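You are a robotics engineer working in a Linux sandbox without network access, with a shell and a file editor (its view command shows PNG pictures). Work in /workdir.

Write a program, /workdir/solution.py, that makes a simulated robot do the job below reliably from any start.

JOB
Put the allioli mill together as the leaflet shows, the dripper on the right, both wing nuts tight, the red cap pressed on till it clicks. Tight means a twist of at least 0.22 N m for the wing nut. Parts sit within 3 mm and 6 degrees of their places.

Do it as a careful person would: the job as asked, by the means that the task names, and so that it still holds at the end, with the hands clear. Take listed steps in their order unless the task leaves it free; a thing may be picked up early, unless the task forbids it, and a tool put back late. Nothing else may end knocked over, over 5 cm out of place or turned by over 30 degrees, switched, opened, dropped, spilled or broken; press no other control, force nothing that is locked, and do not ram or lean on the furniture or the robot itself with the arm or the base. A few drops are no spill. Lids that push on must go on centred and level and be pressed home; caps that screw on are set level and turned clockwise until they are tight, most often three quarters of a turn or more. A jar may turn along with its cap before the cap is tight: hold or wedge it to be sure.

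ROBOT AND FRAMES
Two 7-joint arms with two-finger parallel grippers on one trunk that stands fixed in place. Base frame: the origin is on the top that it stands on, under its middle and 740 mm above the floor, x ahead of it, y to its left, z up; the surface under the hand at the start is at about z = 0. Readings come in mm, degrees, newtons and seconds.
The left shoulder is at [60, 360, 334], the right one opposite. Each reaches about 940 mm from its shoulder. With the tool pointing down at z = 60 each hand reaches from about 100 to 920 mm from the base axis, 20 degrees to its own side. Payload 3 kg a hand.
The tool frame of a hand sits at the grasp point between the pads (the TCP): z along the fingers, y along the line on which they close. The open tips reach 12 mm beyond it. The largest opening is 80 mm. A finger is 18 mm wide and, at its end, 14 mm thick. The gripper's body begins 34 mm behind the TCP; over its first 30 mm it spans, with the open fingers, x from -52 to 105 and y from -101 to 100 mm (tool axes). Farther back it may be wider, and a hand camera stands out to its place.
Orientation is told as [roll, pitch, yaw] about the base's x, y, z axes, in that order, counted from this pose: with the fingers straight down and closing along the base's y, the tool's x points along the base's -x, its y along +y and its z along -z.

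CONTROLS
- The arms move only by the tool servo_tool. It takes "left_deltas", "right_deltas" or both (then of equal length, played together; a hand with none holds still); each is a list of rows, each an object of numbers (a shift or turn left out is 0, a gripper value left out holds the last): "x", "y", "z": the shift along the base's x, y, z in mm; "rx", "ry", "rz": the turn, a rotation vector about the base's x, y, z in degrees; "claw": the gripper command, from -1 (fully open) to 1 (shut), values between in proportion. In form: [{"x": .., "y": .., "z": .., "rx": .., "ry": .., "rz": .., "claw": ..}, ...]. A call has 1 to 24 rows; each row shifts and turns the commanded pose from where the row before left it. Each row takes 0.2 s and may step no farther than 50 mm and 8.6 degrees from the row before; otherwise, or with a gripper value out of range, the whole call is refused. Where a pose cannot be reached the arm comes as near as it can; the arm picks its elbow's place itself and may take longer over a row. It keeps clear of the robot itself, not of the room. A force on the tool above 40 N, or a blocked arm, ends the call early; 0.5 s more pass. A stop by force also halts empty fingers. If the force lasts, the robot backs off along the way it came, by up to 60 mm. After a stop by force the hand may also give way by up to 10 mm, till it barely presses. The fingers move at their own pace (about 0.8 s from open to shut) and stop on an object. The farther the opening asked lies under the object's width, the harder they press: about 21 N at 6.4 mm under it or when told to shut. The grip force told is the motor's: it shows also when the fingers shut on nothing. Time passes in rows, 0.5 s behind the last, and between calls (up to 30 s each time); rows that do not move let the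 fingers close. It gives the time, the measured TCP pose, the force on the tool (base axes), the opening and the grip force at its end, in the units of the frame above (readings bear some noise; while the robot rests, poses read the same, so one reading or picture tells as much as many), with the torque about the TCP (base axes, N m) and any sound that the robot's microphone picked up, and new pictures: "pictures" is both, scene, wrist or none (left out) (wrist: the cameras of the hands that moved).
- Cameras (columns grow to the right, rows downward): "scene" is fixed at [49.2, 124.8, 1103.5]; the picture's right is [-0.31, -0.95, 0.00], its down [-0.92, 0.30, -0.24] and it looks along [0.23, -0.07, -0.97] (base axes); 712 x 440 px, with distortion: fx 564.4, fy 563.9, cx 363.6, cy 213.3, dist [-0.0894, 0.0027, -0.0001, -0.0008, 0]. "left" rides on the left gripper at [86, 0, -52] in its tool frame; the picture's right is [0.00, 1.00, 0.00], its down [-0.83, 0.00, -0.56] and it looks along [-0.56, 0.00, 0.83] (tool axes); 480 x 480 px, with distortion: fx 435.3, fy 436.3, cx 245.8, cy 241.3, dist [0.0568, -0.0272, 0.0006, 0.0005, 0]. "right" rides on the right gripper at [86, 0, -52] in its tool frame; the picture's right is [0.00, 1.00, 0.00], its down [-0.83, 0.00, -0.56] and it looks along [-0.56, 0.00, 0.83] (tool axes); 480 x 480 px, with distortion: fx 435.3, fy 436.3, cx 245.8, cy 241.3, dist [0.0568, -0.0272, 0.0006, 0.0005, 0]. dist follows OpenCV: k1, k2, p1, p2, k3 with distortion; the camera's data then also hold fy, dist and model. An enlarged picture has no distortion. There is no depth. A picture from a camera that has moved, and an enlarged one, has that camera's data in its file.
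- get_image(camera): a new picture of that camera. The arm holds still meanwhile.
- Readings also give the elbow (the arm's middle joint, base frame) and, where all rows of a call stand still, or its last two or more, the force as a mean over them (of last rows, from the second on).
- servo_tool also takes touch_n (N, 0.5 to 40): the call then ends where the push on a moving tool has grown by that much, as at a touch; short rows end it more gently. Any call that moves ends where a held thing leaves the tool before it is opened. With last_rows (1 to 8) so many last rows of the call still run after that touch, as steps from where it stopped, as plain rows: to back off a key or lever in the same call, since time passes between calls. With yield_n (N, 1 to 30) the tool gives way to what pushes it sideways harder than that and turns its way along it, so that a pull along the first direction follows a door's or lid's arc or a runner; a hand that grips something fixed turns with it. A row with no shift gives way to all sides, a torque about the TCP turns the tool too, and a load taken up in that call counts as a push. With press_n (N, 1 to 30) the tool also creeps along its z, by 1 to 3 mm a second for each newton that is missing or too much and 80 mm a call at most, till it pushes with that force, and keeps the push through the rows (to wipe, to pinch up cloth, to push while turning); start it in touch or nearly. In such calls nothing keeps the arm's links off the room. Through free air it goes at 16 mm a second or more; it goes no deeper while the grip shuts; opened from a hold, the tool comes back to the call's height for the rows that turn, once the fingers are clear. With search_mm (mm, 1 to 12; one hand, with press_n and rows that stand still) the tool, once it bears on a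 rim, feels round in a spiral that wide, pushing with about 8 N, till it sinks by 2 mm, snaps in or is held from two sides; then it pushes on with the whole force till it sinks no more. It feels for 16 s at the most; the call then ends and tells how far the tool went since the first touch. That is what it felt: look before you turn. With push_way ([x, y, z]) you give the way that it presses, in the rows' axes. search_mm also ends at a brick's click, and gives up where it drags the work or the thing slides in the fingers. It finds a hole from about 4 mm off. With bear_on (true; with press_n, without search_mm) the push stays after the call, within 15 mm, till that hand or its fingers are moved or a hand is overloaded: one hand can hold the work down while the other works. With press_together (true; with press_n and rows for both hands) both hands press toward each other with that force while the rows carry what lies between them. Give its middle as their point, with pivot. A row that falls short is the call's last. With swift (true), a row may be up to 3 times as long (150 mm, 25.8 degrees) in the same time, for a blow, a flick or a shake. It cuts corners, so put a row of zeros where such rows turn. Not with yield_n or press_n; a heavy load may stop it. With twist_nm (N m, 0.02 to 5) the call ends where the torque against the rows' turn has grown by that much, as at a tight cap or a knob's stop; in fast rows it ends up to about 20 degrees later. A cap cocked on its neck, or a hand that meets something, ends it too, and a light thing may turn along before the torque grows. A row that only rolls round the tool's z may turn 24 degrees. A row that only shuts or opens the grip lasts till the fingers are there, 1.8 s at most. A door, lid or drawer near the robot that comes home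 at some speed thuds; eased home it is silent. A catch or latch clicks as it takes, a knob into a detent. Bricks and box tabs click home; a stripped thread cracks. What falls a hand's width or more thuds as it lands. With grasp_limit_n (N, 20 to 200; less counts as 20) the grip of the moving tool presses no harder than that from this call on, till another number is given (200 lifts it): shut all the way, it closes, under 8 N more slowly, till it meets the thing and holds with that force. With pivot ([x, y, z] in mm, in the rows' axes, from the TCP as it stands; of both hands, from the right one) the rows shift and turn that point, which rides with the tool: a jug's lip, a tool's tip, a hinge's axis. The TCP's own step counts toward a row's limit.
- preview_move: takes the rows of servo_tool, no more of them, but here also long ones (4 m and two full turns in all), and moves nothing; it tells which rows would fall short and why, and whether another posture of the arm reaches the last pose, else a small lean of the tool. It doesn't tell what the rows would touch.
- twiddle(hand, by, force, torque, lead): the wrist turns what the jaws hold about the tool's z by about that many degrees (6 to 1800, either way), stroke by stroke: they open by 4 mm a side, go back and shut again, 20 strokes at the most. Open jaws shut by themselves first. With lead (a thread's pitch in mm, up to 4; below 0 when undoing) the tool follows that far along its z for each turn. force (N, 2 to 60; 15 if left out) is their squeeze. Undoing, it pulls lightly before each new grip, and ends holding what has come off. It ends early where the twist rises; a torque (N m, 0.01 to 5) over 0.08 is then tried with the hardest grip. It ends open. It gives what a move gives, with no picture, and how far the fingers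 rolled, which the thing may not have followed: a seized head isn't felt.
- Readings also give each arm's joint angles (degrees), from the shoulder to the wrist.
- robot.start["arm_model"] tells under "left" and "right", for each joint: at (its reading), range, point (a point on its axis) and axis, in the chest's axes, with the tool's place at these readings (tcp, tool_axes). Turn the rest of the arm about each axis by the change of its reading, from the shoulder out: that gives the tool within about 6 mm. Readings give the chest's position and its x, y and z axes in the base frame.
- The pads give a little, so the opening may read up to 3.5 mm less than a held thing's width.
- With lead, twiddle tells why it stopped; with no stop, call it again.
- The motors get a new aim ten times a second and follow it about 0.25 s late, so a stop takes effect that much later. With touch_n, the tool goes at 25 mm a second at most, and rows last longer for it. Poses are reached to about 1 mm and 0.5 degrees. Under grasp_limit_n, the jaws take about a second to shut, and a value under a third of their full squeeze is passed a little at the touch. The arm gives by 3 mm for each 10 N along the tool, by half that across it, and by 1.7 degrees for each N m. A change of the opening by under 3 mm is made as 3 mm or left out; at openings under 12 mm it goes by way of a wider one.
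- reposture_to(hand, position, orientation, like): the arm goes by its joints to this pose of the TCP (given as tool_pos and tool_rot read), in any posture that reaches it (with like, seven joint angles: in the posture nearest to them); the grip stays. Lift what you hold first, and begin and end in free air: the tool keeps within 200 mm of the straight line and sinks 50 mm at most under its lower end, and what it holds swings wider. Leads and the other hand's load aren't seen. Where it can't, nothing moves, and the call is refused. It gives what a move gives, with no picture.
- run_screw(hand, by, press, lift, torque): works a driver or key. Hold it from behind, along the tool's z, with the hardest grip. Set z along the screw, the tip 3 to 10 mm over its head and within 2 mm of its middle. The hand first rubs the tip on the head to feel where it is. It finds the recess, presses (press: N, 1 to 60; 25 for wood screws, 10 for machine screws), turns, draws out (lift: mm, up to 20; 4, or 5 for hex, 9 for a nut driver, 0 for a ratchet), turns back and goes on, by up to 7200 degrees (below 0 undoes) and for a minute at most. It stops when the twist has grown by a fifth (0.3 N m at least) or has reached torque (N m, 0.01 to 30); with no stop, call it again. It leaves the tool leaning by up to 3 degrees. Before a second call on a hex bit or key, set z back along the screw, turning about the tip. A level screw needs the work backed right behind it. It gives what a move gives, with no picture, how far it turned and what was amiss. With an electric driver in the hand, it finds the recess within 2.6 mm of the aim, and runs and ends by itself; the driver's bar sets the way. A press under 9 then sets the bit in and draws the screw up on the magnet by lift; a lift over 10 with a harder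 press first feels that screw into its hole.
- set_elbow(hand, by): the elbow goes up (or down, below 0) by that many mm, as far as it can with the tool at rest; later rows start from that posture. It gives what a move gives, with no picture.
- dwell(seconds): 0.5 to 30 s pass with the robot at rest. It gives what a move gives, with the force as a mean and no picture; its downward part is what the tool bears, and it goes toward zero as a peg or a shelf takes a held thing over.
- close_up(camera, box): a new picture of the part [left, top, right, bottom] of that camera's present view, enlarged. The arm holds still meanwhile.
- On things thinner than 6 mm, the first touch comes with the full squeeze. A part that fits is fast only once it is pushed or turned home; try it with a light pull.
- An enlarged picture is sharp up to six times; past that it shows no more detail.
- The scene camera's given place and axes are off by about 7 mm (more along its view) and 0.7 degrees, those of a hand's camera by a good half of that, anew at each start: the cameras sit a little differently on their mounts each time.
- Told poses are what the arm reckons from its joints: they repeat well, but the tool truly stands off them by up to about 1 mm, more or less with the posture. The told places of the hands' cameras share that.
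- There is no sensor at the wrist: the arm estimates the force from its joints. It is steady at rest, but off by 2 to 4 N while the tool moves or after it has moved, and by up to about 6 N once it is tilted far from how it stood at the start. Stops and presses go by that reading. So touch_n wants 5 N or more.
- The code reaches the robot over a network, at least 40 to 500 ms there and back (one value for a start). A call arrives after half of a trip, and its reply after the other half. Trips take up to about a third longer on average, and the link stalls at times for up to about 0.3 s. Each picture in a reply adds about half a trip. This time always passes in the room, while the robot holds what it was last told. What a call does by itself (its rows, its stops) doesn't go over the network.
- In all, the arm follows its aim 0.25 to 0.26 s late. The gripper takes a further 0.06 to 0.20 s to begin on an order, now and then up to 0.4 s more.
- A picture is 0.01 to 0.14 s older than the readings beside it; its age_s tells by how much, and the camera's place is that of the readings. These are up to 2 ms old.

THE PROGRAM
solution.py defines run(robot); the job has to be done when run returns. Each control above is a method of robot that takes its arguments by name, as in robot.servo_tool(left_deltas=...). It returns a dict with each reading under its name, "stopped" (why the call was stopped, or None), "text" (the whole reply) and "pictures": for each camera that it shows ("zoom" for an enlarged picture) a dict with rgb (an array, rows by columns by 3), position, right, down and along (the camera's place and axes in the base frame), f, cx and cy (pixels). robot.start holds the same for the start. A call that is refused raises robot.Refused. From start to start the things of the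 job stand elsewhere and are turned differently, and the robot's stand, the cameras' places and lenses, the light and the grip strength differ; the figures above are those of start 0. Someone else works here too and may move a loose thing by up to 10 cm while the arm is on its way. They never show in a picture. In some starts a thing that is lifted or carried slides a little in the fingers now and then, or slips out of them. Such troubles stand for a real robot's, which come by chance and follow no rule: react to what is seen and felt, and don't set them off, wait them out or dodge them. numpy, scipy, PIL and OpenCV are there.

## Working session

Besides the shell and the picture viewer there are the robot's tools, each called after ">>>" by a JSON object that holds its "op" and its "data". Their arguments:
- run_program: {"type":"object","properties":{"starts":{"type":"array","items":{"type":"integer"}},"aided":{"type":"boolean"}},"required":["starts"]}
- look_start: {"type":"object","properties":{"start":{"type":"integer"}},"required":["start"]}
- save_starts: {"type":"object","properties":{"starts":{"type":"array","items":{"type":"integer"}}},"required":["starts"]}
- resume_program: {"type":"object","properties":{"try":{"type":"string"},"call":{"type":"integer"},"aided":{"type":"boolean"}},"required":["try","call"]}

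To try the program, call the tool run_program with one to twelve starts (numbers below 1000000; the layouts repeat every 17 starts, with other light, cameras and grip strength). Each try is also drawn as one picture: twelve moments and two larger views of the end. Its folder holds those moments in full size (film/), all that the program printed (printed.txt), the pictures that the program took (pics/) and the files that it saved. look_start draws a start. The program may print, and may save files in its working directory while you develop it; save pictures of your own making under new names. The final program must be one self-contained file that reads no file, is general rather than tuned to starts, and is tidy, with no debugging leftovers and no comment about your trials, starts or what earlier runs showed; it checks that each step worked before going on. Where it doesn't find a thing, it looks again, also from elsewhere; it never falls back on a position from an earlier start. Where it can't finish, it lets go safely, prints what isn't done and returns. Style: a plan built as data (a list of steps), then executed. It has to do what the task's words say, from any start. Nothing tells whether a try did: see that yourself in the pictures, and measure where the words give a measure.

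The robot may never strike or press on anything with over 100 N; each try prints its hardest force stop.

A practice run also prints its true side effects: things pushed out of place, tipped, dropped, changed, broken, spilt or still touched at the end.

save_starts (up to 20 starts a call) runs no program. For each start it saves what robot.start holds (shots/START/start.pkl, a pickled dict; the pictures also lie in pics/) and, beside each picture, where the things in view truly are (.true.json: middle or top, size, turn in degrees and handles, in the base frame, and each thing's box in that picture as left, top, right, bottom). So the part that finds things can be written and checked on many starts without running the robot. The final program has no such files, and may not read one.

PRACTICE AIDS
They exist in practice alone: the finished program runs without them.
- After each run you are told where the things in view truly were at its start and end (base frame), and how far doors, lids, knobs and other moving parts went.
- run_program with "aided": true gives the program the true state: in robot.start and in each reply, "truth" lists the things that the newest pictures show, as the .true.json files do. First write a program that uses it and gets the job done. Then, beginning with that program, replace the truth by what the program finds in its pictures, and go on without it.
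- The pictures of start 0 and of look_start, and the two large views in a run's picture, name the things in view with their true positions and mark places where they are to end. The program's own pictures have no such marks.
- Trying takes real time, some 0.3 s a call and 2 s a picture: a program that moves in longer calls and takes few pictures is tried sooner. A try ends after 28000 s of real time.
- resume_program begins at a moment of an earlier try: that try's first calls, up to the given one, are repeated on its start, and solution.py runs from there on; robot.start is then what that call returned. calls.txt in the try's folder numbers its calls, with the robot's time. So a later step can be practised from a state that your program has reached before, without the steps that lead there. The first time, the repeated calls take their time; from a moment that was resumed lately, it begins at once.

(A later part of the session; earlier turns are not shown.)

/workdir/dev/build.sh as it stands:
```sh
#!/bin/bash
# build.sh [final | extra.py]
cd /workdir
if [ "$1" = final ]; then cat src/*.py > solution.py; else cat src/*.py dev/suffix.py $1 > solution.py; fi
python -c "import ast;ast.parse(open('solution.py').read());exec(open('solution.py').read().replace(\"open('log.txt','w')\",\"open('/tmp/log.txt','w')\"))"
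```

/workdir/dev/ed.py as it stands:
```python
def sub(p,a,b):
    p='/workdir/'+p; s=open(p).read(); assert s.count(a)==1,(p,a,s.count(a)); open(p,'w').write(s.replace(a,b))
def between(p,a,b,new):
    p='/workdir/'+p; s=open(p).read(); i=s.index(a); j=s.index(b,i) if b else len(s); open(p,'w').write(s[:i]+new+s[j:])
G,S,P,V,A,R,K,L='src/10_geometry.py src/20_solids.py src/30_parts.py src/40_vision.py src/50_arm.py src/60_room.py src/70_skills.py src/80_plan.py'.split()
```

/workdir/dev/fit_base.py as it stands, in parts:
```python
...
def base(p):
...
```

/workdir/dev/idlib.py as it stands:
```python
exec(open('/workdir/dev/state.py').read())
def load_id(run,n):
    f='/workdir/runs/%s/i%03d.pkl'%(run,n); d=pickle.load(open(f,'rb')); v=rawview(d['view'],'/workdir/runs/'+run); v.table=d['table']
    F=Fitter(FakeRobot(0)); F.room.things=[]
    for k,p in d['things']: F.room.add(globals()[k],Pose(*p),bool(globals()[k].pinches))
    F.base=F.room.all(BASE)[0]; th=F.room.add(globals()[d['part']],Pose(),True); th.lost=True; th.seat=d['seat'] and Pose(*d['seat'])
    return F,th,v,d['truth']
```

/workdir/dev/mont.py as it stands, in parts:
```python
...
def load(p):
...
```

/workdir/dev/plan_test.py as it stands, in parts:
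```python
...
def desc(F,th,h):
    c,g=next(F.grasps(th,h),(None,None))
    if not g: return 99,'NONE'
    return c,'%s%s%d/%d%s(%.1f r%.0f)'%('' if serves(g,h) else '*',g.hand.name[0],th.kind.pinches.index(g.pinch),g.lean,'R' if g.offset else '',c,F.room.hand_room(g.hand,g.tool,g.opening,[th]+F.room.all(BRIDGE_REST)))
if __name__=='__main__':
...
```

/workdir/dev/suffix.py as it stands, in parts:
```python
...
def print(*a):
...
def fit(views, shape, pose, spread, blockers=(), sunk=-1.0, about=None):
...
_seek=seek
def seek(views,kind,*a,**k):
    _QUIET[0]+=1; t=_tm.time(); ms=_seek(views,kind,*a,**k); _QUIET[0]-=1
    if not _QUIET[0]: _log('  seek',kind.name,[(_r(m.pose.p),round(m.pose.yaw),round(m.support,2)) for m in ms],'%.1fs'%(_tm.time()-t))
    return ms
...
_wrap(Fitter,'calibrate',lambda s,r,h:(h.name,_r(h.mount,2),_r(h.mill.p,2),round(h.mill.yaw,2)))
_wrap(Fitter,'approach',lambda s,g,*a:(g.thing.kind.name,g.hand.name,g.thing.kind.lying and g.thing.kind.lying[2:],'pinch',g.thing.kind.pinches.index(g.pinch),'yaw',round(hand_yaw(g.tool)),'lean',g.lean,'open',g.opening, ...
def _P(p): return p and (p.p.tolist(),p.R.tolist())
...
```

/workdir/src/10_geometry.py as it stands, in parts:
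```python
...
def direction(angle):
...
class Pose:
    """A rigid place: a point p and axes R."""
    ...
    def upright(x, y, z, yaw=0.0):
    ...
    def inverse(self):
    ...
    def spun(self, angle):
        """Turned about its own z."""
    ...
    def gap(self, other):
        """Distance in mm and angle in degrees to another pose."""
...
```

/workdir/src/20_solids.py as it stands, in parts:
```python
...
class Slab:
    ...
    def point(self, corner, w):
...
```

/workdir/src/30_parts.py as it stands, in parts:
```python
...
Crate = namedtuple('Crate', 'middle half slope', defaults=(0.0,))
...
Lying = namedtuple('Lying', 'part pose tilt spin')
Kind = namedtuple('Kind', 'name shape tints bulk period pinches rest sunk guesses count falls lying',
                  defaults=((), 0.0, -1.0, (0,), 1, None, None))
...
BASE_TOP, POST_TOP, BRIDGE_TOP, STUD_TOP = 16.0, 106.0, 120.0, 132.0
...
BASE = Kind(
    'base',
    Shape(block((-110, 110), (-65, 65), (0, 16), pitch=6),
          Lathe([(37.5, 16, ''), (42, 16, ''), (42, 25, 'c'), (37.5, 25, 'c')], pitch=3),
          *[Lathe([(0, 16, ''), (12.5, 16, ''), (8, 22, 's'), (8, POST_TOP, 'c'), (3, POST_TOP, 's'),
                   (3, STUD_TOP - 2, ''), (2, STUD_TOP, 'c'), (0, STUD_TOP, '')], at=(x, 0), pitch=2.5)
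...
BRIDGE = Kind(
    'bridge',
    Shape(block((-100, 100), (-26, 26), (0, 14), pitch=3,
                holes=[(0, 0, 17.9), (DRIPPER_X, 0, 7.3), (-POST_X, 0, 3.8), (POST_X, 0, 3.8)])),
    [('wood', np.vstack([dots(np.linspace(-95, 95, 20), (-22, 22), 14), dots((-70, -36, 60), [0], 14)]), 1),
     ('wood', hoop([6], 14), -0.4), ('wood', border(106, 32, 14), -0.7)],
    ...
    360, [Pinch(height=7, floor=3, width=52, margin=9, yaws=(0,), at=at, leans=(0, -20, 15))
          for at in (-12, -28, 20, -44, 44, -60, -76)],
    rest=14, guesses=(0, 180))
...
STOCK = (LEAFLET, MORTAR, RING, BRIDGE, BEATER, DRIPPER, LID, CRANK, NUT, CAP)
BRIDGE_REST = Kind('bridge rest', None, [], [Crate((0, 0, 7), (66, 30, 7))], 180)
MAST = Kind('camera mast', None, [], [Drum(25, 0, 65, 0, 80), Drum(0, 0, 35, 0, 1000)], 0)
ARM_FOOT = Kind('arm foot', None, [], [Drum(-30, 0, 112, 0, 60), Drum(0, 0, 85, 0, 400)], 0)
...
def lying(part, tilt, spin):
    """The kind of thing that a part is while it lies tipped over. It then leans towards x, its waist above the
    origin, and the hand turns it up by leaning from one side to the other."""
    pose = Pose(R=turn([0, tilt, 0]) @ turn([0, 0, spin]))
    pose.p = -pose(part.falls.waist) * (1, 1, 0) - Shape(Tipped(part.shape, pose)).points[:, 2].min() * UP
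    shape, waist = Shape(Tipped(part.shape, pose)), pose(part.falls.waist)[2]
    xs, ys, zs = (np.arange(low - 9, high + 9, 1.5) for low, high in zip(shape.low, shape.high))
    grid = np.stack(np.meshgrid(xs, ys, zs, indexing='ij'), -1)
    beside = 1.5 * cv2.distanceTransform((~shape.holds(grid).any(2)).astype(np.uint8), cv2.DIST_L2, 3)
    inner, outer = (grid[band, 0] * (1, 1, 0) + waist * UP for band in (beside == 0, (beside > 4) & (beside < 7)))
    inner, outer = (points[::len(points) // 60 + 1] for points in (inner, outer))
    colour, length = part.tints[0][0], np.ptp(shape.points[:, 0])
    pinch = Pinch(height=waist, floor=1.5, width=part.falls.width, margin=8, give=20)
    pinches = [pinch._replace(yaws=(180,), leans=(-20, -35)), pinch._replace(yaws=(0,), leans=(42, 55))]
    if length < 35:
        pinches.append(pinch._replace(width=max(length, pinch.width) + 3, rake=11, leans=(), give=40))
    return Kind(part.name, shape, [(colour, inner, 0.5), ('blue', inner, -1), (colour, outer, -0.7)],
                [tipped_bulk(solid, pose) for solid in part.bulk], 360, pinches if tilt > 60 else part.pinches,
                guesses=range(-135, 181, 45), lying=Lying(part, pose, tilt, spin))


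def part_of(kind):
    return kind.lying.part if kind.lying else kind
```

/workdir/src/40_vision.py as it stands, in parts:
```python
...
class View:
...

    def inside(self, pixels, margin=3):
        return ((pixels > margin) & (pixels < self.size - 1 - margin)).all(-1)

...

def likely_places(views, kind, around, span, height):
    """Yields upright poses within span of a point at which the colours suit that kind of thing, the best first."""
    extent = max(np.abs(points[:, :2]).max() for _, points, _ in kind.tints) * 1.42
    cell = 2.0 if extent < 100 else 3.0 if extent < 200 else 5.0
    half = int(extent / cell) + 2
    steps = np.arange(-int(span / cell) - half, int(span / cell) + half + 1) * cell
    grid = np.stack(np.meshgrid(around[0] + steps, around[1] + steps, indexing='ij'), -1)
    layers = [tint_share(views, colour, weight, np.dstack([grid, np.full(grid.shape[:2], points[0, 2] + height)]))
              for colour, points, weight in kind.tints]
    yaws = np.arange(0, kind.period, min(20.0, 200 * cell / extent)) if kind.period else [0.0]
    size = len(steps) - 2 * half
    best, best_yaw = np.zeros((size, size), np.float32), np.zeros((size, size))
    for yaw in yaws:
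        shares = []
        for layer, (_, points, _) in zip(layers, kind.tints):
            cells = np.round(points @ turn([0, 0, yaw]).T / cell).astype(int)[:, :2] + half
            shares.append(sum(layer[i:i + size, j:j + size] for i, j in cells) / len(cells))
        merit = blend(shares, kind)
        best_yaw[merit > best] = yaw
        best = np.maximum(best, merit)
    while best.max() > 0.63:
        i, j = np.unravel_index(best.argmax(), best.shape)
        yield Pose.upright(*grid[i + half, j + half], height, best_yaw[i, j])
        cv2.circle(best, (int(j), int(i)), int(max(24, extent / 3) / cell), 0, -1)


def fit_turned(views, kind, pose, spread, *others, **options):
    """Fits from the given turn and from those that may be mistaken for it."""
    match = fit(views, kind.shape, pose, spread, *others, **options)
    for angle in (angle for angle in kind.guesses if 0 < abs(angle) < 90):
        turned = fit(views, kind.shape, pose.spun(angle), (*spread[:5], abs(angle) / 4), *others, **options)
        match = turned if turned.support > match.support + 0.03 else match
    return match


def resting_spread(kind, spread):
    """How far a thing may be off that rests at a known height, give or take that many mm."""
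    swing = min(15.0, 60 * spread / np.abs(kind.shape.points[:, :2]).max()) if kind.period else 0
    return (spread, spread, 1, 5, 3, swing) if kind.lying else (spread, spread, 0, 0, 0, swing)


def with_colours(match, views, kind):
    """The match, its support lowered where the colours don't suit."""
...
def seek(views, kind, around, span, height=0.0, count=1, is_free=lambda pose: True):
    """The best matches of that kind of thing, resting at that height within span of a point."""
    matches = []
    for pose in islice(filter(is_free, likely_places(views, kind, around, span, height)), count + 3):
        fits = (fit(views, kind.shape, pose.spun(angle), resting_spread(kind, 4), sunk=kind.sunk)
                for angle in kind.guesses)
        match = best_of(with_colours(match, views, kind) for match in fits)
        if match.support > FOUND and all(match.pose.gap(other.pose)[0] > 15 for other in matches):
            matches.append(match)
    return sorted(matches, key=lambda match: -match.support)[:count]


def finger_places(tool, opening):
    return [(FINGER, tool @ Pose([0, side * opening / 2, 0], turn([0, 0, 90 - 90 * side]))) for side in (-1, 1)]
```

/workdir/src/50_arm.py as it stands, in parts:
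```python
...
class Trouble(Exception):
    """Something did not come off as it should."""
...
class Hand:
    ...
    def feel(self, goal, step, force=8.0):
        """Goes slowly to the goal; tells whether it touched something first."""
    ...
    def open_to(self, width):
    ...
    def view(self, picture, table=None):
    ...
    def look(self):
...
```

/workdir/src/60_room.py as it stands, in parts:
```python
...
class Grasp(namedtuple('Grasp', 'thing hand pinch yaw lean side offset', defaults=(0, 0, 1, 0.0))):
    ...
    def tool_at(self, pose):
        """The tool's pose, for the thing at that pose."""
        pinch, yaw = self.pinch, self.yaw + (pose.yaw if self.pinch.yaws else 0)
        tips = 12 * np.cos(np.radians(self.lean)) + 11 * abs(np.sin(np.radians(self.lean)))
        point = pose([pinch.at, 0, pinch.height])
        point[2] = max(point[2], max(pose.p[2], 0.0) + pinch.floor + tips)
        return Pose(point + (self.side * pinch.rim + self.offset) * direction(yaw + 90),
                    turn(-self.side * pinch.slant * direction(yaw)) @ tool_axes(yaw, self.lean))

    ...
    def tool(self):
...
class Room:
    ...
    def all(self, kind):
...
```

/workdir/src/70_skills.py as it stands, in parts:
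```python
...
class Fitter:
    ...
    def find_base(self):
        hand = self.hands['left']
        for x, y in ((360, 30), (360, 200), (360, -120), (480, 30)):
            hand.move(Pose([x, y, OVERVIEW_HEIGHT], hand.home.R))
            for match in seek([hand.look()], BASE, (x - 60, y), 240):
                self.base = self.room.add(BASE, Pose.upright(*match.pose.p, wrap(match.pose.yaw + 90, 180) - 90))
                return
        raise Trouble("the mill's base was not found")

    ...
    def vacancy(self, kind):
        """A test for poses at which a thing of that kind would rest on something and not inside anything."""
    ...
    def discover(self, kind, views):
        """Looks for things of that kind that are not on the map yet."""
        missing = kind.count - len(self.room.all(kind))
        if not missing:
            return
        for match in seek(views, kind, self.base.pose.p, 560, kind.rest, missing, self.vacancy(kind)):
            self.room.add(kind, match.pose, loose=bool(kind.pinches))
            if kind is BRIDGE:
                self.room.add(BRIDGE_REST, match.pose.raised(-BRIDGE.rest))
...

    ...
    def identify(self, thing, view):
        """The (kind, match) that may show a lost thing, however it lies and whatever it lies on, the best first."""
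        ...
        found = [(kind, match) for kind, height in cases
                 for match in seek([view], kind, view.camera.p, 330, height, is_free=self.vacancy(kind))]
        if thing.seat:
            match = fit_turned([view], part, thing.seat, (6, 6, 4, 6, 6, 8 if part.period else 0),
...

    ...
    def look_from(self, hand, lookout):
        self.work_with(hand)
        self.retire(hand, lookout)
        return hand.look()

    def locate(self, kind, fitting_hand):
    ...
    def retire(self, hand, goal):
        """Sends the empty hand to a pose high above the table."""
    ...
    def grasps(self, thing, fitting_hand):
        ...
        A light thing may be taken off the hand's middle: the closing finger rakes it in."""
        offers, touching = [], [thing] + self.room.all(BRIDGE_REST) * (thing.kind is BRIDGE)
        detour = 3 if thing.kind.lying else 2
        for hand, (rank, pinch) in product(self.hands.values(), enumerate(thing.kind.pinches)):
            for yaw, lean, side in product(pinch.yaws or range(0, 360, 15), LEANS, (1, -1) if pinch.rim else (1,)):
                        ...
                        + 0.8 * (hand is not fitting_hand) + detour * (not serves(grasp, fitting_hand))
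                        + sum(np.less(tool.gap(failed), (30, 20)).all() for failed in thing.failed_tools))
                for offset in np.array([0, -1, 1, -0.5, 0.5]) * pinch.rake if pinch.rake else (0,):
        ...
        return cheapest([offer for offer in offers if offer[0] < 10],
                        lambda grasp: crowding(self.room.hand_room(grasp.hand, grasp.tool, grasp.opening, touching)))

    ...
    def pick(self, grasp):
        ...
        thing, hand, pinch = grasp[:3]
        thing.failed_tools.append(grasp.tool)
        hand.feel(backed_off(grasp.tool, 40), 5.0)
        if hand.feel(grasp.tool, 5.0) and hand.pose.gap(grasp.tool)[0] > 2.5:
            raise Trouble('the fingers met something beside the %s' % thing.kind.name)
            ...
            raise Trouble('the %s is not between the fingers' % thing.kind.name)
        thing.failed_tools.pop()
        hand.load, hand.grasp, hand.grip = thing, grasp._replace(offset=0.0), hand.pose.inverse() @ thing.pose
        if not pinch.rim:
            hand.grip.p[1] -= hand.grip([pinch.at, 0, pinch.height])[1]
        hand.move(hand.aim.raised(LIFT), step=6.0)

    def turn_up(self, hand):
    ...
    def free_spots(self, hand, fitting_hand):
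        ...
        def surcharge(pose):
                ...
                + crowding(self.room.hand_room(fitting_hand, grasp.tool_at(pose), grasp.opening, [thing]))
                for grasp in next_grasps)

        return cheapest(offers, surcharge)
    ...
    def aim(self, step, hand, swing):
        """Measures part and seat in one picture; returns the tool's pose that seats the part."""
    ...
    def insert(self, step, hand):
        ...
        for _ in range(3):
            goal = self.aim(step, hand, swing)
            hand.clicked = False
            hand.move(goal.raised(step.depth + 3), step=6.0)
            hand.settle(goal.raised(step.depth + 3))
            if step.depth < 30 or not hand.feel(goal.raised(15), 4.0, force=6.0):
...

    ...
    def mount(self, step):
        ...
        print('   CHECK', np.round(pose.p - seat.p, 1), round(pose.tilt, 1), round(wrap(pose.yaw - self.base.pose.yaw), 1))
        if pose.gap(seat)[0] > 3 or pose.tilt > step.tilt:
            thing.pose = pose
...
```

View /tmp/m.png

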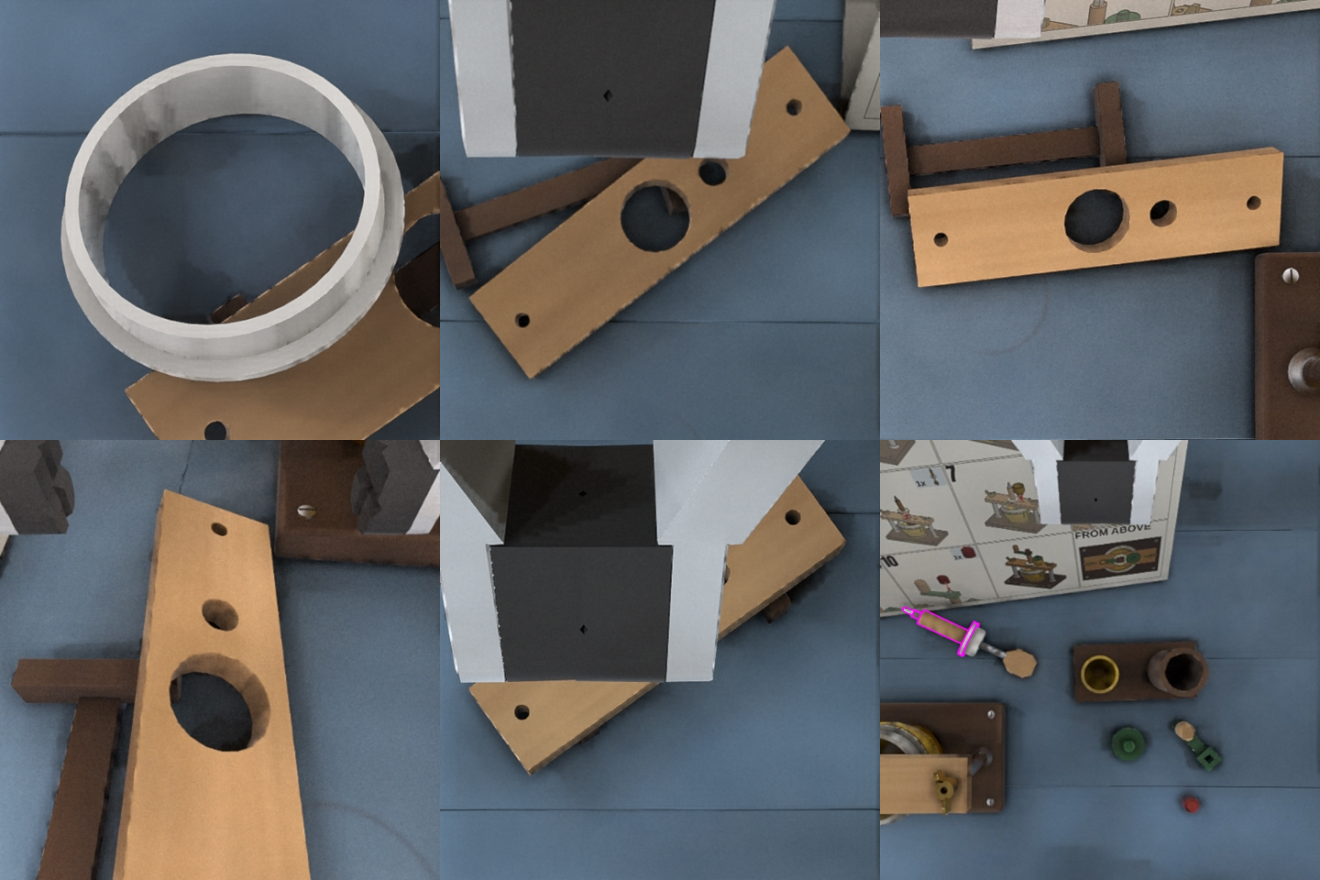

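```bash
cd /workdir; rm -rf /tmp/src_038; cp -r src /tmp/src_038; python - <<'E'
exec(open('dev/ed.py').read())
# rest as an H
sub(P,"BRIDGE_REST = Kind('bridge rest', None, [], [Crate((0, 0, 7), (66, 30, 7))], 180)",
"BRIDGE_REST = Kind('bridge rest', None, [],\n                   [Crate((x, 0, 7), (6, 30, 7)) for x in (-60, 60)] + [Crate((0, 0, 4), (54, 8, 4))], 180)")
sub(K,"        offers, touching = [], [thing] + self.room.all(BRIDGE_REST) * (thing.kind is BRIDGE)\n        detour = 3 if thing.kind.lying else 2\n","        offers, detour = [], 3 if thing.kind.lying else 2\n")
sub(K,"grasp.tool, grasp.opening, touching)))","grasp.tool, grasp.opening, [thing])))")
sub(K,"                        + sum(np.less(tool.gap(failed)","                        + 8 * bool(pinch.rim) * abs(direction(yaw + 90) @ thing.pose.R[:, 2])\n                        + sum(np.less(tool.gap(failed)")
# lying: move-only pinch in the middle of long things; propped
sub(P,'''rake=11, leans=(), give=40))
''','''rake=11, leans=(), give=40))
    if length > 100:
        (at, _, height), width = (shape.low + shape.high) / 2, np.ptp(shape.points[:, 1])
        pinches.append(pinch._replace(at=at, height=height, width=width, yaws=(0, 180), leans=()))
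''')
sub(P,'''def part_of(kind):''','''def propped(part):
    """The kind of thing that a large part is while it leans on something. It can then only be moved."""
    pinches = [pinch._replace(floor=pinch.floor + 3 if pinch.rim else -np.inf, leans=()) for pinch in part.pinches]
    return part._replace(pinches=pinches, lying=Lying(part, Pose(), 0, 0))


def part_of(kind):''')
sub(P,"for at in (-12, -28, 20, -44, 44, -60, -76)]","for at in (-12, -28, 20, -44, 44, -60, -76, 76)]")
sub(R,'''        point = pose([pinch.at, 0, pinch.height])
        point[2] = max(point[2], max(pose.p[2], 0.0) + pinch.floor + tips)
''','''        point = pose([pinch.at, 0, max(pinch.height, pinch.floor + tips)])
        point[2] = max(point[2], 1.5 + tips)
''')
# field of view instead of around/span
sub(V,'''    def inside(self, pixels, margin=3):''','''    def field(self, height):
        """Where the picture's corners lie on a level plane."""
        corners = (np.array(list(product(*zip((0, 0), self.size)))) - self.centre) / self.focal
        rays = np.column_stack([corners, np.ones(4)]) @ self.camera.R.T
        return (self.camera.p + rays * (height - self.camera.p[2]) / np.minimum(rays[:, 2:], -0.5))[:, :2]

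    def inside(self, pixels, margin=3):''')
between(V,"def likely_places","    layers = [",'''def likely_places(views, kind, height):
    """Yields upright poses at that height at which the colours suit that kind of thing, the best first."""
    extent = max(np.abs(points[:, :2]).max() for _, points, _ in kind.tints) * 1.42
    cell = 2.0 if extent < 100 else 3.0 if extent < 200 else 5.0
    half = int(extent / cell) + 2
    field = np.vstack([view.field(height) for view in views])
    margin = half * cell + np.linalg.norm(kind.tints[0][1].mean(0)[:2])
    axes = (np.arange(low - margin, high + margin, cell) for low, high in zip(field.min(0), field.max(0)))
    grid = np.stack(np.meshgrid(*axes, indexing='ij'), -1)
''')
sub(V,'''    size = len(steps) - 2 * half
    best, best_yaw = np.zeros((size, size), np.float32), np.zeros((size, size))
''','''    rows, columns = np.array(grid.shape[:2]) - 2 * half
    best, best_yaw = np.zeros((2, rows, columns), np.float32)
''')
sub(V,"layer[i:i + size, j:j + size]","layer[i:i + rows, j:j + columns]")
between(V,"def fit_turned","def resting_spread",'''def fit_turned(views, kind, pose, spread, *others, **options):
    """Fits from the given turn and from those that may be mistaken for it."""
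    match = fit(views, kind.shape, pose, spread, *others, **options)
    tries = [(pose.spun(angle), abs(angle) / 4) for angle in kind.guesses if 0 < abs(angle) < 90]
    for start, swing in tries + [(match.pose.spun(180), 0)] * (part_of(kind) is BRIDGE):
        turned = fit(views, kind.shape, start, (*spread[:5], swing), *others, **options)
        match = turned if turned.support > match.support + 0.03 else match
    return match


''')
between(V,"def seek(","        fits = (fit(",'''def seek(views, kind, height=0.0, count=1, is_free=lambda pose: True):
    """The best matches of that kind of thing, resting at that height."""
    matches = []
    for pose in islice(filter(is_free, likely_places(views, kind, height)), count + 3):
''')
sub(V,'''def finger_places(''','''def seek_propped(view, part):
    """Yields matches of a large part that may lean on something."""
    for pose in islice(likely_places([view], part, BASE_TOP), 2):
        for size in (1.0, 1.0, 0.6, 0.3):
            match = fit_turned([view], part, pose, size * np.array([5, 5, 8, 12, 8, 4 if part.period else 0]))
            pose = match.pose
        yield with_colours(match, [view], part._replace(tints=part.tints[:1]))


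def finger_places(''')
sub(K,"seek([hand.look()], BASE, (x - 60, y), 240)","seek([hand.look()], BASE)")
sub(K,"seek(views, kind, self.base.pose.p, 560, kind.rest,","seek(views, kind, kind.rest,")
sub(K,"seek([view], kind, view.camera.p, 330, height, is_free=self.vacancy(kind))]\n",'''seek([view], kind, height, is_free=self.vacancy(kind))]
        if not part.falls:
            found += [(propped(part), match) for match in seek_propped(view, part) if match.pose.tilt > 4]
''')
sub(K,'''        self.retire(hand, lookout)
        return hand.look()''','''        self.retire(hand, lookout)
        hand.open_to(80)
        return hand.look()''')
sub(K,'''                for grasp in next_grasps)
''','''                for grasp in next_grasps) if next_grasps else cost
''')
E
sed -i 's/\[g.thing\]+s.room.all(BRIDGE_REST)/[g.thing]/' dev/suffix.py; sed -i 's/\[th\]+F.room.all(BRIDGE_REST)/[th]/' dev/plan_test.py
dev/build.sh; cat > /tmp/t.py <<'E'
exec(open('/workdir/dev/idlib.py').read())
for run in ('039_start205','039_start208','039_start215','039_start213'):
  seen=0
  for f in sorted(glob.glob('/workdir/runs/%s/i*.pkl'%run)):
    n=int(f[-7:-4]); d=pickle.load(open(f,'rb'))
    if d['part'] not in('MORTAR','RING','BRIDGE'): continue
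    F,th,v,tr=load_id(run,n)
    if tr and tr[0][3]>3:
        seen+=1
        if seen>7: continue
    t=time.time(); r=F.identify(th,v)
    print(run[-3:],n,d['part'][:3],'f%d'%v.focal[0],tr and (tr[0][0],tr[0][2],tr[0][3]),[('P' if k.lying else '',m.pose.p.round().astype(int).tolist(),round(m.pose.yaw),round(m.pose.tilt),round(float(m.support),2)) for k,m in r[:2]],'%.0fs'%(time.time()-t))
E
python /tmp/t.py | sed 's/, /,/g;s/\.0//g'
```

```text
205 10 MOR f435 ([191,33,31],3,0) [('',[193,33,0],0,0,0.67)] 0s
205 11 MOR f1561 ([191,33,31],3,0) [('',[194,33,0],0,0,0.85)] 0s
205 25 RIN f435 ([392,259,30],-91,26) [('P',[388,257,18],-2,26,0.97),('',[394,261,0],0,0,0.61)] 1s
205 26 RIN f1744 ([392,259,30],-91,26) [('P',[389,257,17],-4,26,0.95)] 0s
205 28 RIN f435 ([392,259,30],-91,26) [('P',[387,256,22],-3,26,0.91),('',[394,262,0],0,0,0.66)] 1s
205 29 RIN f1745 ([392,259,30],-91,26) [('P',[388,257,17],-3,26,0.93)] 0s
205 30 RIN f1697 ([392,259,30],-91,26) [] 0s
205 32 RIN f435 ([392,259,30],-91,26) [('P',[394,260,37],-1,12,0.67),('',[393,259,0],0,0,0.62)] 1s
205 33 RIN f1744 ([392,259,30],-91,26) [] 1s
205 349 BRI f435 ([375,192,21],-56,0) [('',[374,193,14],-55,0,0.89),('',[376,197,0],-55,0,0.62)] 2s
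205 350 BRI f997 ([375,192,21],-56,0) [('',[374,193,14],-55,0,0.91),('',[376,197,0],-55,0,0.55)] 2s
208 9 MOR f435 ([402,185,31],-77,0) [('',[401,183,0],0,0,0.84)] 1s
208 10 MOR f1584 ([402,185,31],-77,0) [('',[402,183,0],0,0,0.85)] 0s
208 14 MOR f435 ([425,263,31],-77,0) [('',[424,261,0],0,0,0.92)] 1s
208 15 MOR f1574 ([425,263,31],-77,0) [('',[425,261,0],0,0,0.79)] 1s
208 25 BRI f435 ([491,314,21],-61,0) [('',[491,312,14],-62,0,0.95),('',[496,312,0],-61,0,0.67)] 2s
208 26 BRI f966 ([491,314,21],-61,0) [('',[492,312,14],-62,0,0.99)] 1s
208 29 RIN f435 ([305,248,13],-78,0) [('',[305,247,0],0,0,0.83)] 1s
208 30 RIN f1745 ([305,248,13],-78,0) [('',[305,247,0],0,0,0.93)] 1s
208 41 BRI f435 ([469,256,19],-53,173) [('P',[469,254,15],-53,7,0.88),('',[468,254,14],-52,0,0.79)] 2s
208 42 BRI f1018 ([469,256,19],-53,173) [('P',[469,254,14],-53,7,0.81)] 1s
208 43 BRI f435 ([469,256,19],-53,173) [('P',[470,254,16],-53,10,0.83),('',[470,255,0],-53,0,0.72)] 2s
208 44 BRI f1044 ([469,256,19],-53,173) [('P',[470,254,13],-53,8,0.94),('',[469,254,14],-52,0,0.62)] 2s
208 45 BRI f435 ([469,256,19],-53,173) [('P',[477,259,-5],-54,19,0.95),('',[468,253,14],-52,0,0.85)] 2s
208 46 BRI f1019 ([469,256,19],-53,173) [('',[471,256,0],-52,0,0.77),('',[468,254,14],-51,0,0.71)] 2s
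208 48 BRI f435 ([469,256,19],-53,173) [('P',[470,255,11],-53,7,0.98),('P',[522,188,24],-53,13,0.63)] 2s
215 7 MOR f435 ([300,382,31],-104,0) [('',[300,381,0],0,0,0.73)] 0s
215 8 MOR f496 ([300,385,31],-104,0) [('',[300,385,0],0,0,0.71)] 0s
215 13 MOR f435 ([287,253,31],-120,0) [('',[287,252,0],0,0,0.91)] 1s
215 14 MOR f1593 ([287,253,31],-120,0) [('',[287,252,0],0,0,0.87)] 0s
215 27 RIN f435 ([212,421,13],-89,0) [('',[213,419,0],0,0,0.94)] 1s
215 28 RIN f1730 ([212,421,13],-89,0) [('',[213,420,0],0,0,0.79)] 0s
215 39 BRI f435 ([385,303,16],-84,22) [('',[384,302,14],-84,0,0.79),('P',[386,302,17],-84,8,0.77)] 2s
215 40 BRI f957 ([385,303,16],-84,22) [('P',[388,302,9],-84,22,1),('',[384,302,14],-84,0,0.67)] 2s
215 42 BRI f435 ([385,303,16],-84,22) [('P',[388,302,8],-84,22,0.99)] 2s
215 43 BRI f435 ([385,303,16],-84,22) [('P',[387,302,11],-84,22,0.97),('',[384,302,14],-84,0,0.78)] 2s
215 44 BRI f957 ([385,303,16],-84,22) [('P',[388,302,9],-84,22,0.99),('',[384,302,14],-84,0,0.68)] 2s
215 46 BRI f435 ([385,303,16],-84,22) [('P',[387,302,9],-84,22,1)] 1s
215 47 BRI f435 ([385,303,16],-84,22) [('',[384,302,14],-84,0,0.78),('P',[386,302,17],-84,8,0.76)] 2s
213 9 MOR f435 ([307,215,31],-86,0) [('',[308,214,0],0,0,0.93)] 1s
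213 10 MOR f1614 ([307,215,31],-86,0) [('',[308,214,0],0,0,0.89)] 0s
213 21 RIN f435 ([342,302,13],-117,0) [('',[343,301,0],0,0,0.93),('P',[344,302,-8],0,12,0.82)] 1s
213 22 RIN f1743 ([342,302,13],-117,0) [('',[344,301,0],0,0,0.99)] 1s
213 32 BRI f435 ([515,275,21],-54,0) [('P',[519,276,14],125,12,0.94),('',[523,270,0],-54,0,0.71)] 2s
213 33 BRI f1023 ([515,275,21],-54,0) [('',[517,274,14],126,0,0.94),('',[523,270,0],126,0,0.77)] 1s
```

```bash
cd /workdir; python - <<'E'
exec(open('dev/ed.py').read())
sub(K,'''        thing.failed_tools.append(grasp.tool)
        hand.feel(backed_off''','''        thing.failed_tools.append(grasp.tool)
        thing.lost = True
        hand.feel(backed_off''')
between(K,"        thing.failed_tools.pop()\n","        if not pinch.rim:",'''        thing.failed_tools.pop()
        thing.lost = False
        if not pinch.leans:
            thing.pose = Pose.upright(*thing.pose.p[:2], thing.pose(thing.kind.shape.points)[:, 2].min(), thing.pose.yaw)
        hand.load, hand.grasp, hand.grip = thing, grasp._replace(offset=0.0), hand.pose.inverse() @ thing.pose
''')
sub(K,'''            goal = self.aim(step, hand, swing)
''','''            goal = self.aim(step, hand, swing)
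            if goal.gap(hand.aim)[1] > 90:
                raise Trouble('the %s is held the wrong way round' % step.kind.name)
''')
sub(K,"        if pose.gap(seat)[0] > 3 or pose.tilt > step.tilt:","        if np.greater(pose.gap(thing.pose), (3, 90)).any() or pose.tilt > step.tilt:")
E
dev/build.sh /tmp/d.py; python dev/plan_test.py > /tmp/new.txt; cat /tmp/new.txt | cut -c1-200
```

```text
0 ring:l0/42(1.6 r13) lid:r0/0(1.4 r22) cran:*r1/30(3.0 r21) cap:*r0/15(2.4 r25)
1 mort:l0/30(1.4 r12) nut:*l0/0(3.7 r25) nut:*r3/15(3.9 r8)<early *r2/15(2.7 r24)> lid:*l0/0(4.5 r19) cran:*r1/15(2.6 r20) cap:*r0/42(3.5 r21)
2 mort:l0/30(1.4 r12) nut:*r3/30(3.4 r19) nut:*l0/15(3.7 r24) lid:*r0/30(3.6 r11) cran:*r1/42(3.2 r20) cap:*r0/55(5.9 r5)
3 mort:l0/30(1.4 r12) ring:l0/42(2.1 r13) brid:l3/-20(1.7 r11) nut:*l3/15(4.1 r25) lid:*r0/30(2.8 r25) cran:*r1/-10(3.2 r15) cap:*r0/42(3.2 r19)<early *r0/15(2.4 r19)>
4 nut:*r3/30(4.3 r9)<early *r3/30(3.3 r24)> nut:*l0/0(3.8 r22) lid:*r0/15(2.7 r17) cran:*r1/15(3.6 r8) cap:*r0/55(6.6 r5)
5 ring:l0/42(1.6 r13) nut:r0/0(5.3 r22)<early *r0/15(2.4 r22)> lid:*r0/30(2.8 r24) cran:*r1/-10(2.5 r21) cap:*r0/30(2.8 r25)
6 nut:*l3/15(4.1 r21) nut:*l3/15(5.4 r8)<early *r3/15(3.9 r24)> lid:*l0/-20(4.9 r22) cran:*r1/42(3.3 r20) cap:*r0/55(7.1 r5)
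7 nut:*r3/30(4.2 r9)<early *r3/30(3.3 r25)> nut:r2/0(2.9 r6) lid:r0/0(2.3 r5)<early r0/0(0.3 r18)> cap:*l0/-20(5.0 r19)
8 ring:l0/42(1.6 r13) nut:*l0/0(3.9 r17) cran:*r1/30(3.7 r11) cap:*r0/30(3.3 r14)
9 nut:*l0/15(4.1 r13)<early *r0/30(3.3 r13)> nut:*l0/0(3.6 r23) lid:*r0/15(4.2 r10) cran:*l1/30(5.9 r18) cap:*r0/42(3.8 r11)
10 nut:*l2/-20(3.9 r20) nut:*r3/30(3.3 r20) lid:*l0/0(3.5 r24) cran:*r1/42(3.3 r20)
11 ring:l0/42(1.6 r13) brid:l3/-20(1.7 r11) nut:*r3/30(4.0 r12)<early *r1/30(3.0 r22)> lid:r0/0(2.1 r25) cran:*r1/30(2.9 r21) cap:*r0/15(2.4 r25)
12 ring:l0/30(1.4 r20) nut:*l3/0(4.2 r25)<early *r0/30(3.7 r13)> nut:*l1/-10(4.9 r13)<early *l3/15(4.3 r23)> lid:*r0/30(3.9 r7) cap:*l0/-20(4.2 r25)<early *r0/42(3.2 r20)>
13 nut:*r0/15(6.1 r3)<early *r0/30(3.5 r12)> lid:*r0/30(3.3 r14) cran:*r1/42(3.2 r20) cap:*r0/-20(2.8 r17)
14 brid:l1/-20(1.4 r12) nut:*r0/15(2.5 r21)<early r1/0(0.3 r21)> lid:*r0/15(2.4 r25) cran:*r1/30(2.9 r21)
15 nut:*r1/30(4.3 r7) lid:*l0/0(3.7 r22) cran:*r1/55(3.9 r17) cap:*r0/-10(3.1 r16)
16 nut:*l0/0(3.6 r20) lid:*r0/15(3.0 r14) cap:*r0/30(3.3 r15)
```

```bash
cd /workdir; echo "_DROPS={'splash ring':1,'bridge':2,'beater':1,'dripper':1}; _ROWS=(6,13); _LAST=7" > /tmp/d.py; cat dev/drops2.py >> /tmp/d.py; dev/build.sh /tmp/d.py
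```

```text
(no output)
```

>>> {"op": "run_program", "data": {"starts": [205,208,213,215,216,217], "aided": true}}

```text
start 205: the program ran to its end; ended at 878 s after 443 calls; force stops 0; side effects: none; picture: runs/040_start205/film.png
truly, at the start (base frame, mm): small yellow mortar middle [189.0, 196.0, 31.0], turned -85.0 degrees; splash ring middle [424.0, 368.0, 13.0], turned -77.0 degrees; mill bridge middle [375.0, 192.0, 21.0], turned -56.0 degrees; amber oil dripper middle [452.0, -174.0, 47.0], turned -118.0 degrees; dripper lid middle [320.0, -280.0, 12.0], turned -88.0 degrees; beater middle [413.0, -249.0, 97.0], turned -118.0 degrees; green crank middle [335.0, -400.0, 20.0], turned -98.0 degrees; wing nut middle [237.0, -196.0, 11.0], turned -94.0 degrees; wing nut middle [185.0, -104.0, 11.0], turned -44.0 degrees; red hub cap middle [225.0, -324.0, 9.0], turned -76.0 degrees; allioli mill leaflet middle [625.0, 46.0, 133.0], turned -90.0 degrees; beater holder middle [431.0, -214.0, 49.0], turned -118.0 degrees; bridge rest middle [375.0, 192.0, 7.0], turned -56.0 degrees
truly, at the end (base frame, mm): small yellow mortar middle [299.0, 0.0, 49.0], turned -87.0 degrees; splash ring middle [299.0, 1.0, 86.0], turned -126.0 degrees; mill bridge middle [300.0, 1.0, 113.0], turned -90.0 degrees; amber oil dripper middle [452.0, -174.0, 47.0], turned -118.0 degrees; dripper lid middle [320.0, -280.0, 12.0], turned -88.0 degrees; beater middle [363.0, -118.0, 38.0], turned -179.0 degrees; green crank middle [335.0, -400.0, 20.0], turned -98.0 degrees; wing nut middle [300.0, 85.0, 137.0], turned -17.0 degrees; wing nut middle [300.0, -85.0, 137.0], turned 179.0 degrees; red hub cap middle [225.0, -324.0, 9.0], turned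 -76.0 degrees
splash ring: test drop
bridge: test drop
bridge: test drop
beater: test drop
beater: the beater was not found
beater: the beater is out of reach
beater: the beater is out of reach
beater: the beater is out of reach
beater: the beater is out of reach
beater: the beater is out of reach
beater: the beater is out of reach
beater: the beater is out of reach
beater: the beater is out of reach
gave up at the step "beater"
Not done: beater, dripper

start 208: the program ran to its end; ended at 868 s after 483 calls; force stops 0; side effects: am beater was dropped, not set down; am bridge was dropped, not set down; picture: runs/040_start208/film.png
truly, at the start (base frame, mm): small yellow mortar middle [269.0, 182.0, 31.0], turned -86.0 degrees; splash ring middle [331.0, 390.0, 13.0], turned -57.0 degrees; mill bridge middle [468.0, 299.0, 21.0], turned -87.0 degrees; amber oil dripper middle [430.0, -215.0, 47.0], turned -88.0 degrees; dripper lid middle [326.0, -267.0, 12.0], turned -105.0 degrees; beater middle [433.0, -300.0, 97.0], turned -88.0 degrees; green crank middle [328.0, -372.0, 20.0], turned -143.0 degrees; wing nut middle [146.0, -89.0, 11.0], turned -108.0 degrees; wing nut middle [242.0, -211.0, 11.0], turned -37.0 degrees; red hub cap middle [176.0, -325.0, 9.0], turned -98.0 degrees; beater holder middle [431.0, -260.0, 49.0], turned -88.0 degrees; allioli mill leaflet middle [610.0, -56.0, 133.0], turned -92.0 degrees; bridge rest middle [468.0, 299.0, 7.0], turned -87.0 degrees
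truly, at the end (base frame, mm): small yellow mortar middle [301.0, 0.0, 49.0], turned -85.0 degrees; splash ring middle [301.0, -1.0, 86.0], turned -100.0 degrees; mill bridge middle [300.0, 1.0, 113.0], turned -90.0 degrees; amber oil dripper middle [430.0, -216.0, 47.0], turned -80.0 degrees; dripper lid middle [326.0, -267.0, 12.0], turned -105.0 degrees; beater middle [299.0, 1.0, 119.0], turned 0.0 degrees; green crank middle [328.0, -372.0, 20.0], turned -143.0 degrees; wing nut middle [300.0, -85.0, 137.0], turned 15.0 degrees; wing nut middle [300.0, 85.0, 137.0], turned 30.0 degrees; red hub cap middle [176.0, -325.0, 9.0], turned -98.0 degrees
splash ring: test drop
bridge: test drop
bridge: test drop
beater: test drop
dripper: test drop
dripper: the dripper is held the wrong way round
dripper: the dripper does not go into its place
dripper: the dripper does not go into its place
dripper: the dripper is held the wrong way round
dripper: the dripper is held the wrong way round
dripper: the dripper is held the wrong way round
dripper: the dripper is held the wrong way round
dripper: the dripper is held the wrong way round
dripper: the dripper is held the wrong way round
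gave up at the step "dripper"
Not done: dripper

start 213: the program ran to its end; ended at 1115 s after 586 calls; force stops 0; side effects: am beater was dropped, not set down; am bridge was dropped, not set down; picture: runs/040_start213/film.png
truly, at the start (base frame, mm): small yellow mortar middle [312.0, 212.0, 31.0], turned -85.0 degrees; splash ring middle [354.0, 362.0, 13.0], turned -112.0 degrees; mill bridge middle [515.0, 275.0, 21.0], turned -57.0 degrees; amber oil dripper middle [402.0, -227.0, 47.0], turned -88.0 degrees; dripper lid middle [314.0, -263.0, 12.0], turned -92.0 degrees; beater middle [405.0, -311.0, 97.0], turned -88.0 degrees; green crank middle [315.0, -346.0, 20.0], turned -138.0 degrees; wing nut middle [189.0, -125.0, 11.0], turned -78.0 degrees; wing nut middle [237.0, -180.0, 11.0], turned -76.0 degrees; red hub cap middle [242.0, -340.0, 9.0], turned -80.0 degrees; allioli mill leaflet middle [585.0, -91.0, 133.0], turned -82.0 degrees; beater holder middle [404.0, -271.0, 49.0], turned -88.0 degrees; bridge rest middle [515.0, 275.0, 7.0], turned -57.0 degrees
truly, at the end (base frame, mm): small yellow mortar middle [300.0, 0.0, 49.0], turned -101.0 degrees; splash ring middle [300.0, 0.0, 86.0], turned -131.0 degrees; mill bridge middle [301.0, 0.0, 113.0], turned -90.0 degrees; amber oil dripper middle [401.0, -227.0, 47.0], turned -88.0 degrees; dripper lid middle [314.0, -263.0, 12.0], turned -92.0 degrees; beater middle [302.0, 1.0, 119.0], turned 1.0 degrees; green crank middle [315.0, -346.0, 20.0], turned -138.0 degrees; wing nut middle [300.0, -85.0, 137.0], turned 37.0 degrees; wing nut middle [300.0, 85.0, 137.0], turned 38.0 degrees; red hub cap middle [242.0, -340.0, 9.0], turned -80.0 degrees
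splash ring: test drop
bridge: test drop
bridge: test drop
beater: test drop
dripper: test drop
dripper: the dripper is held the wrong way round
dripper: the dripper does not go into its place
dripper: the dripper does not go into its place
dripper: the dripper does not go into its place
dripper: the dripper does not go into its place
dripper: the dripper is held the wrong way round
dripper: the dripper is held the wrong way round
dripper: the dripper does not go into its place
dripper: the dripper does not go into its place
gave up at the step "dripper"
Not done: dripper

start 215: the program ran to its end; ended at 963 s after 695 calls; force stops 0; side effects: none; picture: runs/040_start215/film.png
truly, at the start (base frame, mm): small yellow mortar middle [298.0, 315.0, 31.0], turned -102.0 degrees; splash ring middle [211.0, 457.0, 13.0], turned -76.0 degrees; mill bridge middle [423.0, 352.0, 21.0], turned -84.0 degrees; amber oil dripper middle [411.0, -117.0, 47.0], turned -61.0 degrees; dripper lid middle [324.0, -187.0, 12.0], turned -104.0 degrees; beater middle [453.0, -192.0, 97.0], turned -61.0 degrees; green crank middle [185.0, -200.0, 20.0], turned -98.0 degrees; wing nut middle [140.0, 35.0, 11.0], turned -122.0 degrees; wing nut middle [254.0, -82.0, 11.0], turned -70.0 degrees; red hub cap middle [265.0, -167.0, 9.0], turned -121.0 degrees; beater holder middle [433.0, -157.0, 49.0], turned -61.0 degrees; bridge rest middle [423.0, 352.0, 7.0], turned -84.0 degrees; allioli mill leaflet middle [599.0, 171.0, 133.0], turned -84.0 degrees
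truly, at the end (base frame, mm): small yellow mortar middle [300.0, 100.0, 49.0], turned -147.0 degrees; splash ring middle [299.0, 100.0, 86.0], turned 166.0 degrees; mill bridge middle [381.0, 234.0, 26.0], turned -53.0 degrees; amber oil dripper middle [411.0, -117.0, 47.0], turned -61.0 degrees; dripper lid middle [324.0, -187.0, 12.0], turned -104.0 degrees; beater middle [453.0, -192.0, 97.0], turned -61.0 degrees; green crank middle [185.0, -200.0, 20.0], turned -98.0 degrees; wing nut middle [140.0, 35.0, 11.0], turned -122.0 degrees; wing nut middle [254.0, -82.0, 11.0], turned -70.0 degrees; red hub cap middle [265.0, -167.0, 9.0], turned -121.0 degrees
splash ring: test drop
bridge: test drop
bridge: the bridge was not found
bridge: the bridge was not found
bridge: the bridge was not found
bridge: the bridge was not found
bridge: the bridge was not found
bridge: the bridge was not found
bridge: the bridge was not found
bridge: the bridge was not found
bridge: the bridge was not found
gave up at the step "bridge"
Not done: bridge, left wing nut, right wing nut, beater, dripper

start 216: the program ran to its end; ended at 786 s after 443 calls; force stops 0; side effects: none; picture: runs/040_start216/film.png
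truly, at the start (base frame, mm): small yellow mortar middle [302.0, 191.0, 31.0], turned -81.0 degrees; splash ring middle [265.0, 369.0, 13.0], turned -84.0 degrees; mill bridge middle [427.0, 306.0, 21.0], turned -97.0 degrees; amber oil dripper middle [422.0, -126.0, 47.0], turned -108.0 degrees; dripper lid middle [303.0, -293.0, 12.0], turned -111.0 degrees; beater middle [395.0, -207.0, 97.0], turned -108.0 degrees; green crank middle [420.0, -392.0, 20.0], turned -130.0 degrees; wing nut middle [249.0, -205.0, 11.0], turned -107.0 degrees; wing nut middle [291.0, -174.0, 11.0], turned -86.0 degrees; allioli mill leaflet middle [607.0, 83.0, 133.0], turned -91.0 degrees; beater holder middle [407.0, -169.0, 49.0], turned -108.0 degrees; bridge rest middle [427.0, 306.0, 7.0], turned -97.0 degrees
truly, at the end (base frame, mm): small yellow mortar middle [300.0, -1.0, 49.0], turned -94.0 degrees; splash ring middle [300.0, -1.0, 86.0], turned -173.0 degrees; mill bridge middle [301.0, 0.0, 113.0], turned -90.0 degrees; amber oil dripper middle [422.0, -126.0, 47.0], turned -107.0 degrees; dripper lid middle [251.0, -305.0, 12.0], turned -131.0 degrees; beater middle [212.0, -218.0, 21.0], turned 176.0 degrees; green crank middle [420.0, -392.0, 20.0], turned -130.0 degrees; wing nut middle [300.0, 85.0, 137.0], turned -37.0 degrees; wing nut middle [300.0, -85.0, 137.0], turned 165.0 degrees; red hub cap middle [144.0, -192.0, 9.0], turned -56.0 degrees
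splash ring: test drop
right wing nut: the right hand was stopped: stopped in row 6 (right hand): the held thing left the tool; the commanded pose is now
beater: test drop
beater: the beater is out of reach
beater: the beater is out of reach
beater: the beater is out of reach
beater: the beater is out of reach
beater: the beater is out of reach
beater: the beater is out of reach
beater: the beater is out of reach
beater: the beater is out of reach
beater: the beater is out of reach
gave up at the step "beater"
Not done: beater, dripper

start 217: the program ran to its end; ended at 473 s after 337 calls; force stops 0; side effects: am beater was dropped, not set down; am bridge was dropped, not set down; picture: runs/040_start217/film.png
truly, at the start (base frame, mm): small yellow mortar middle [325.0, 192.0, 31.0], turned -84.0 degrees; splash ring middle [268.0, 387.0, 13.0], turned -85.0 degrees; mill bridge middle [484.0, 281.0, 21.0], turned -86.0 degrees; amber oil dripper middle [419.0, -185.0, 47.0], turned -93.0 degrees; dripper lid middle [285.0, -211.0, 12.0], turned -74.0 degrees; beater middle [415.0, -270.0, 97.0], turned -93.0 degrees; green crank middle [197.0, -285.0, 20.0], turned -111.0 degrees; wing nut middle [149.0, -50.0, 11.0], turned -125.0 degrees; wing nut middle [432.0, -108.0, 11.0], turned -51.0 degrees; red hub cap middle [364.0, -357.0, 9.0], turned -99.0 degrees; bridge rest middle [484.0, 281.0, 7.0], turned -86.0 degrees; allioli mill leaflet middle [573.0, -47.0, 133.0], turned -90.0 degrees; beater holder middle [417.0, -230.0, 49.0], turned -93.0 degrees
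truly, at the end (base frame, mm): small yellow mortar middle [300.0, 0.0, 49.0], turned -99.0 degrees; splash ring middle [300.0, 0.0, 86.0], turned -141.0 degrees; mill bridge middle [300.0, 0.0, 113.0], turned -91.0 degrees; amber oil dripper middle [277.0, -169.0, 31.0], turned -67.0 degrees; dripper lid middle [285.0, -211.0, 12.0], turned -74.0 degrees; beater middle [300.0, 0.0, 119.0], turned -91.0 degrees; green crank middle [197.0, -285.0, 20.0], turned -111.0 degrees; wing nut middle [300.0, 85.0, 137.0], turned 90.0 degrees; wing nut middle [300.0, -85.0, 137.0], turned -156.0 degrees; red hub cap middle [364.0, -357.0, 9.0], turned -99.0 degrees
splash ring: test drop
bridge: test drop
bridge: test drop
beater: test drop
dripper: test drop
dripper: the dripper is out of reach
dripper: the dripper is out of reach
dripper: the dripper is out of reach
dripper: the dripper is out of reach
dripper: the dripper is out of reach
dripper: the dripper is out of reach
dripper: the dripper is out of reach
dripper: the dripper is out of reach
dripper: the dripper is out of reach
gave up at the step "dripper"
Not done: dripper
```

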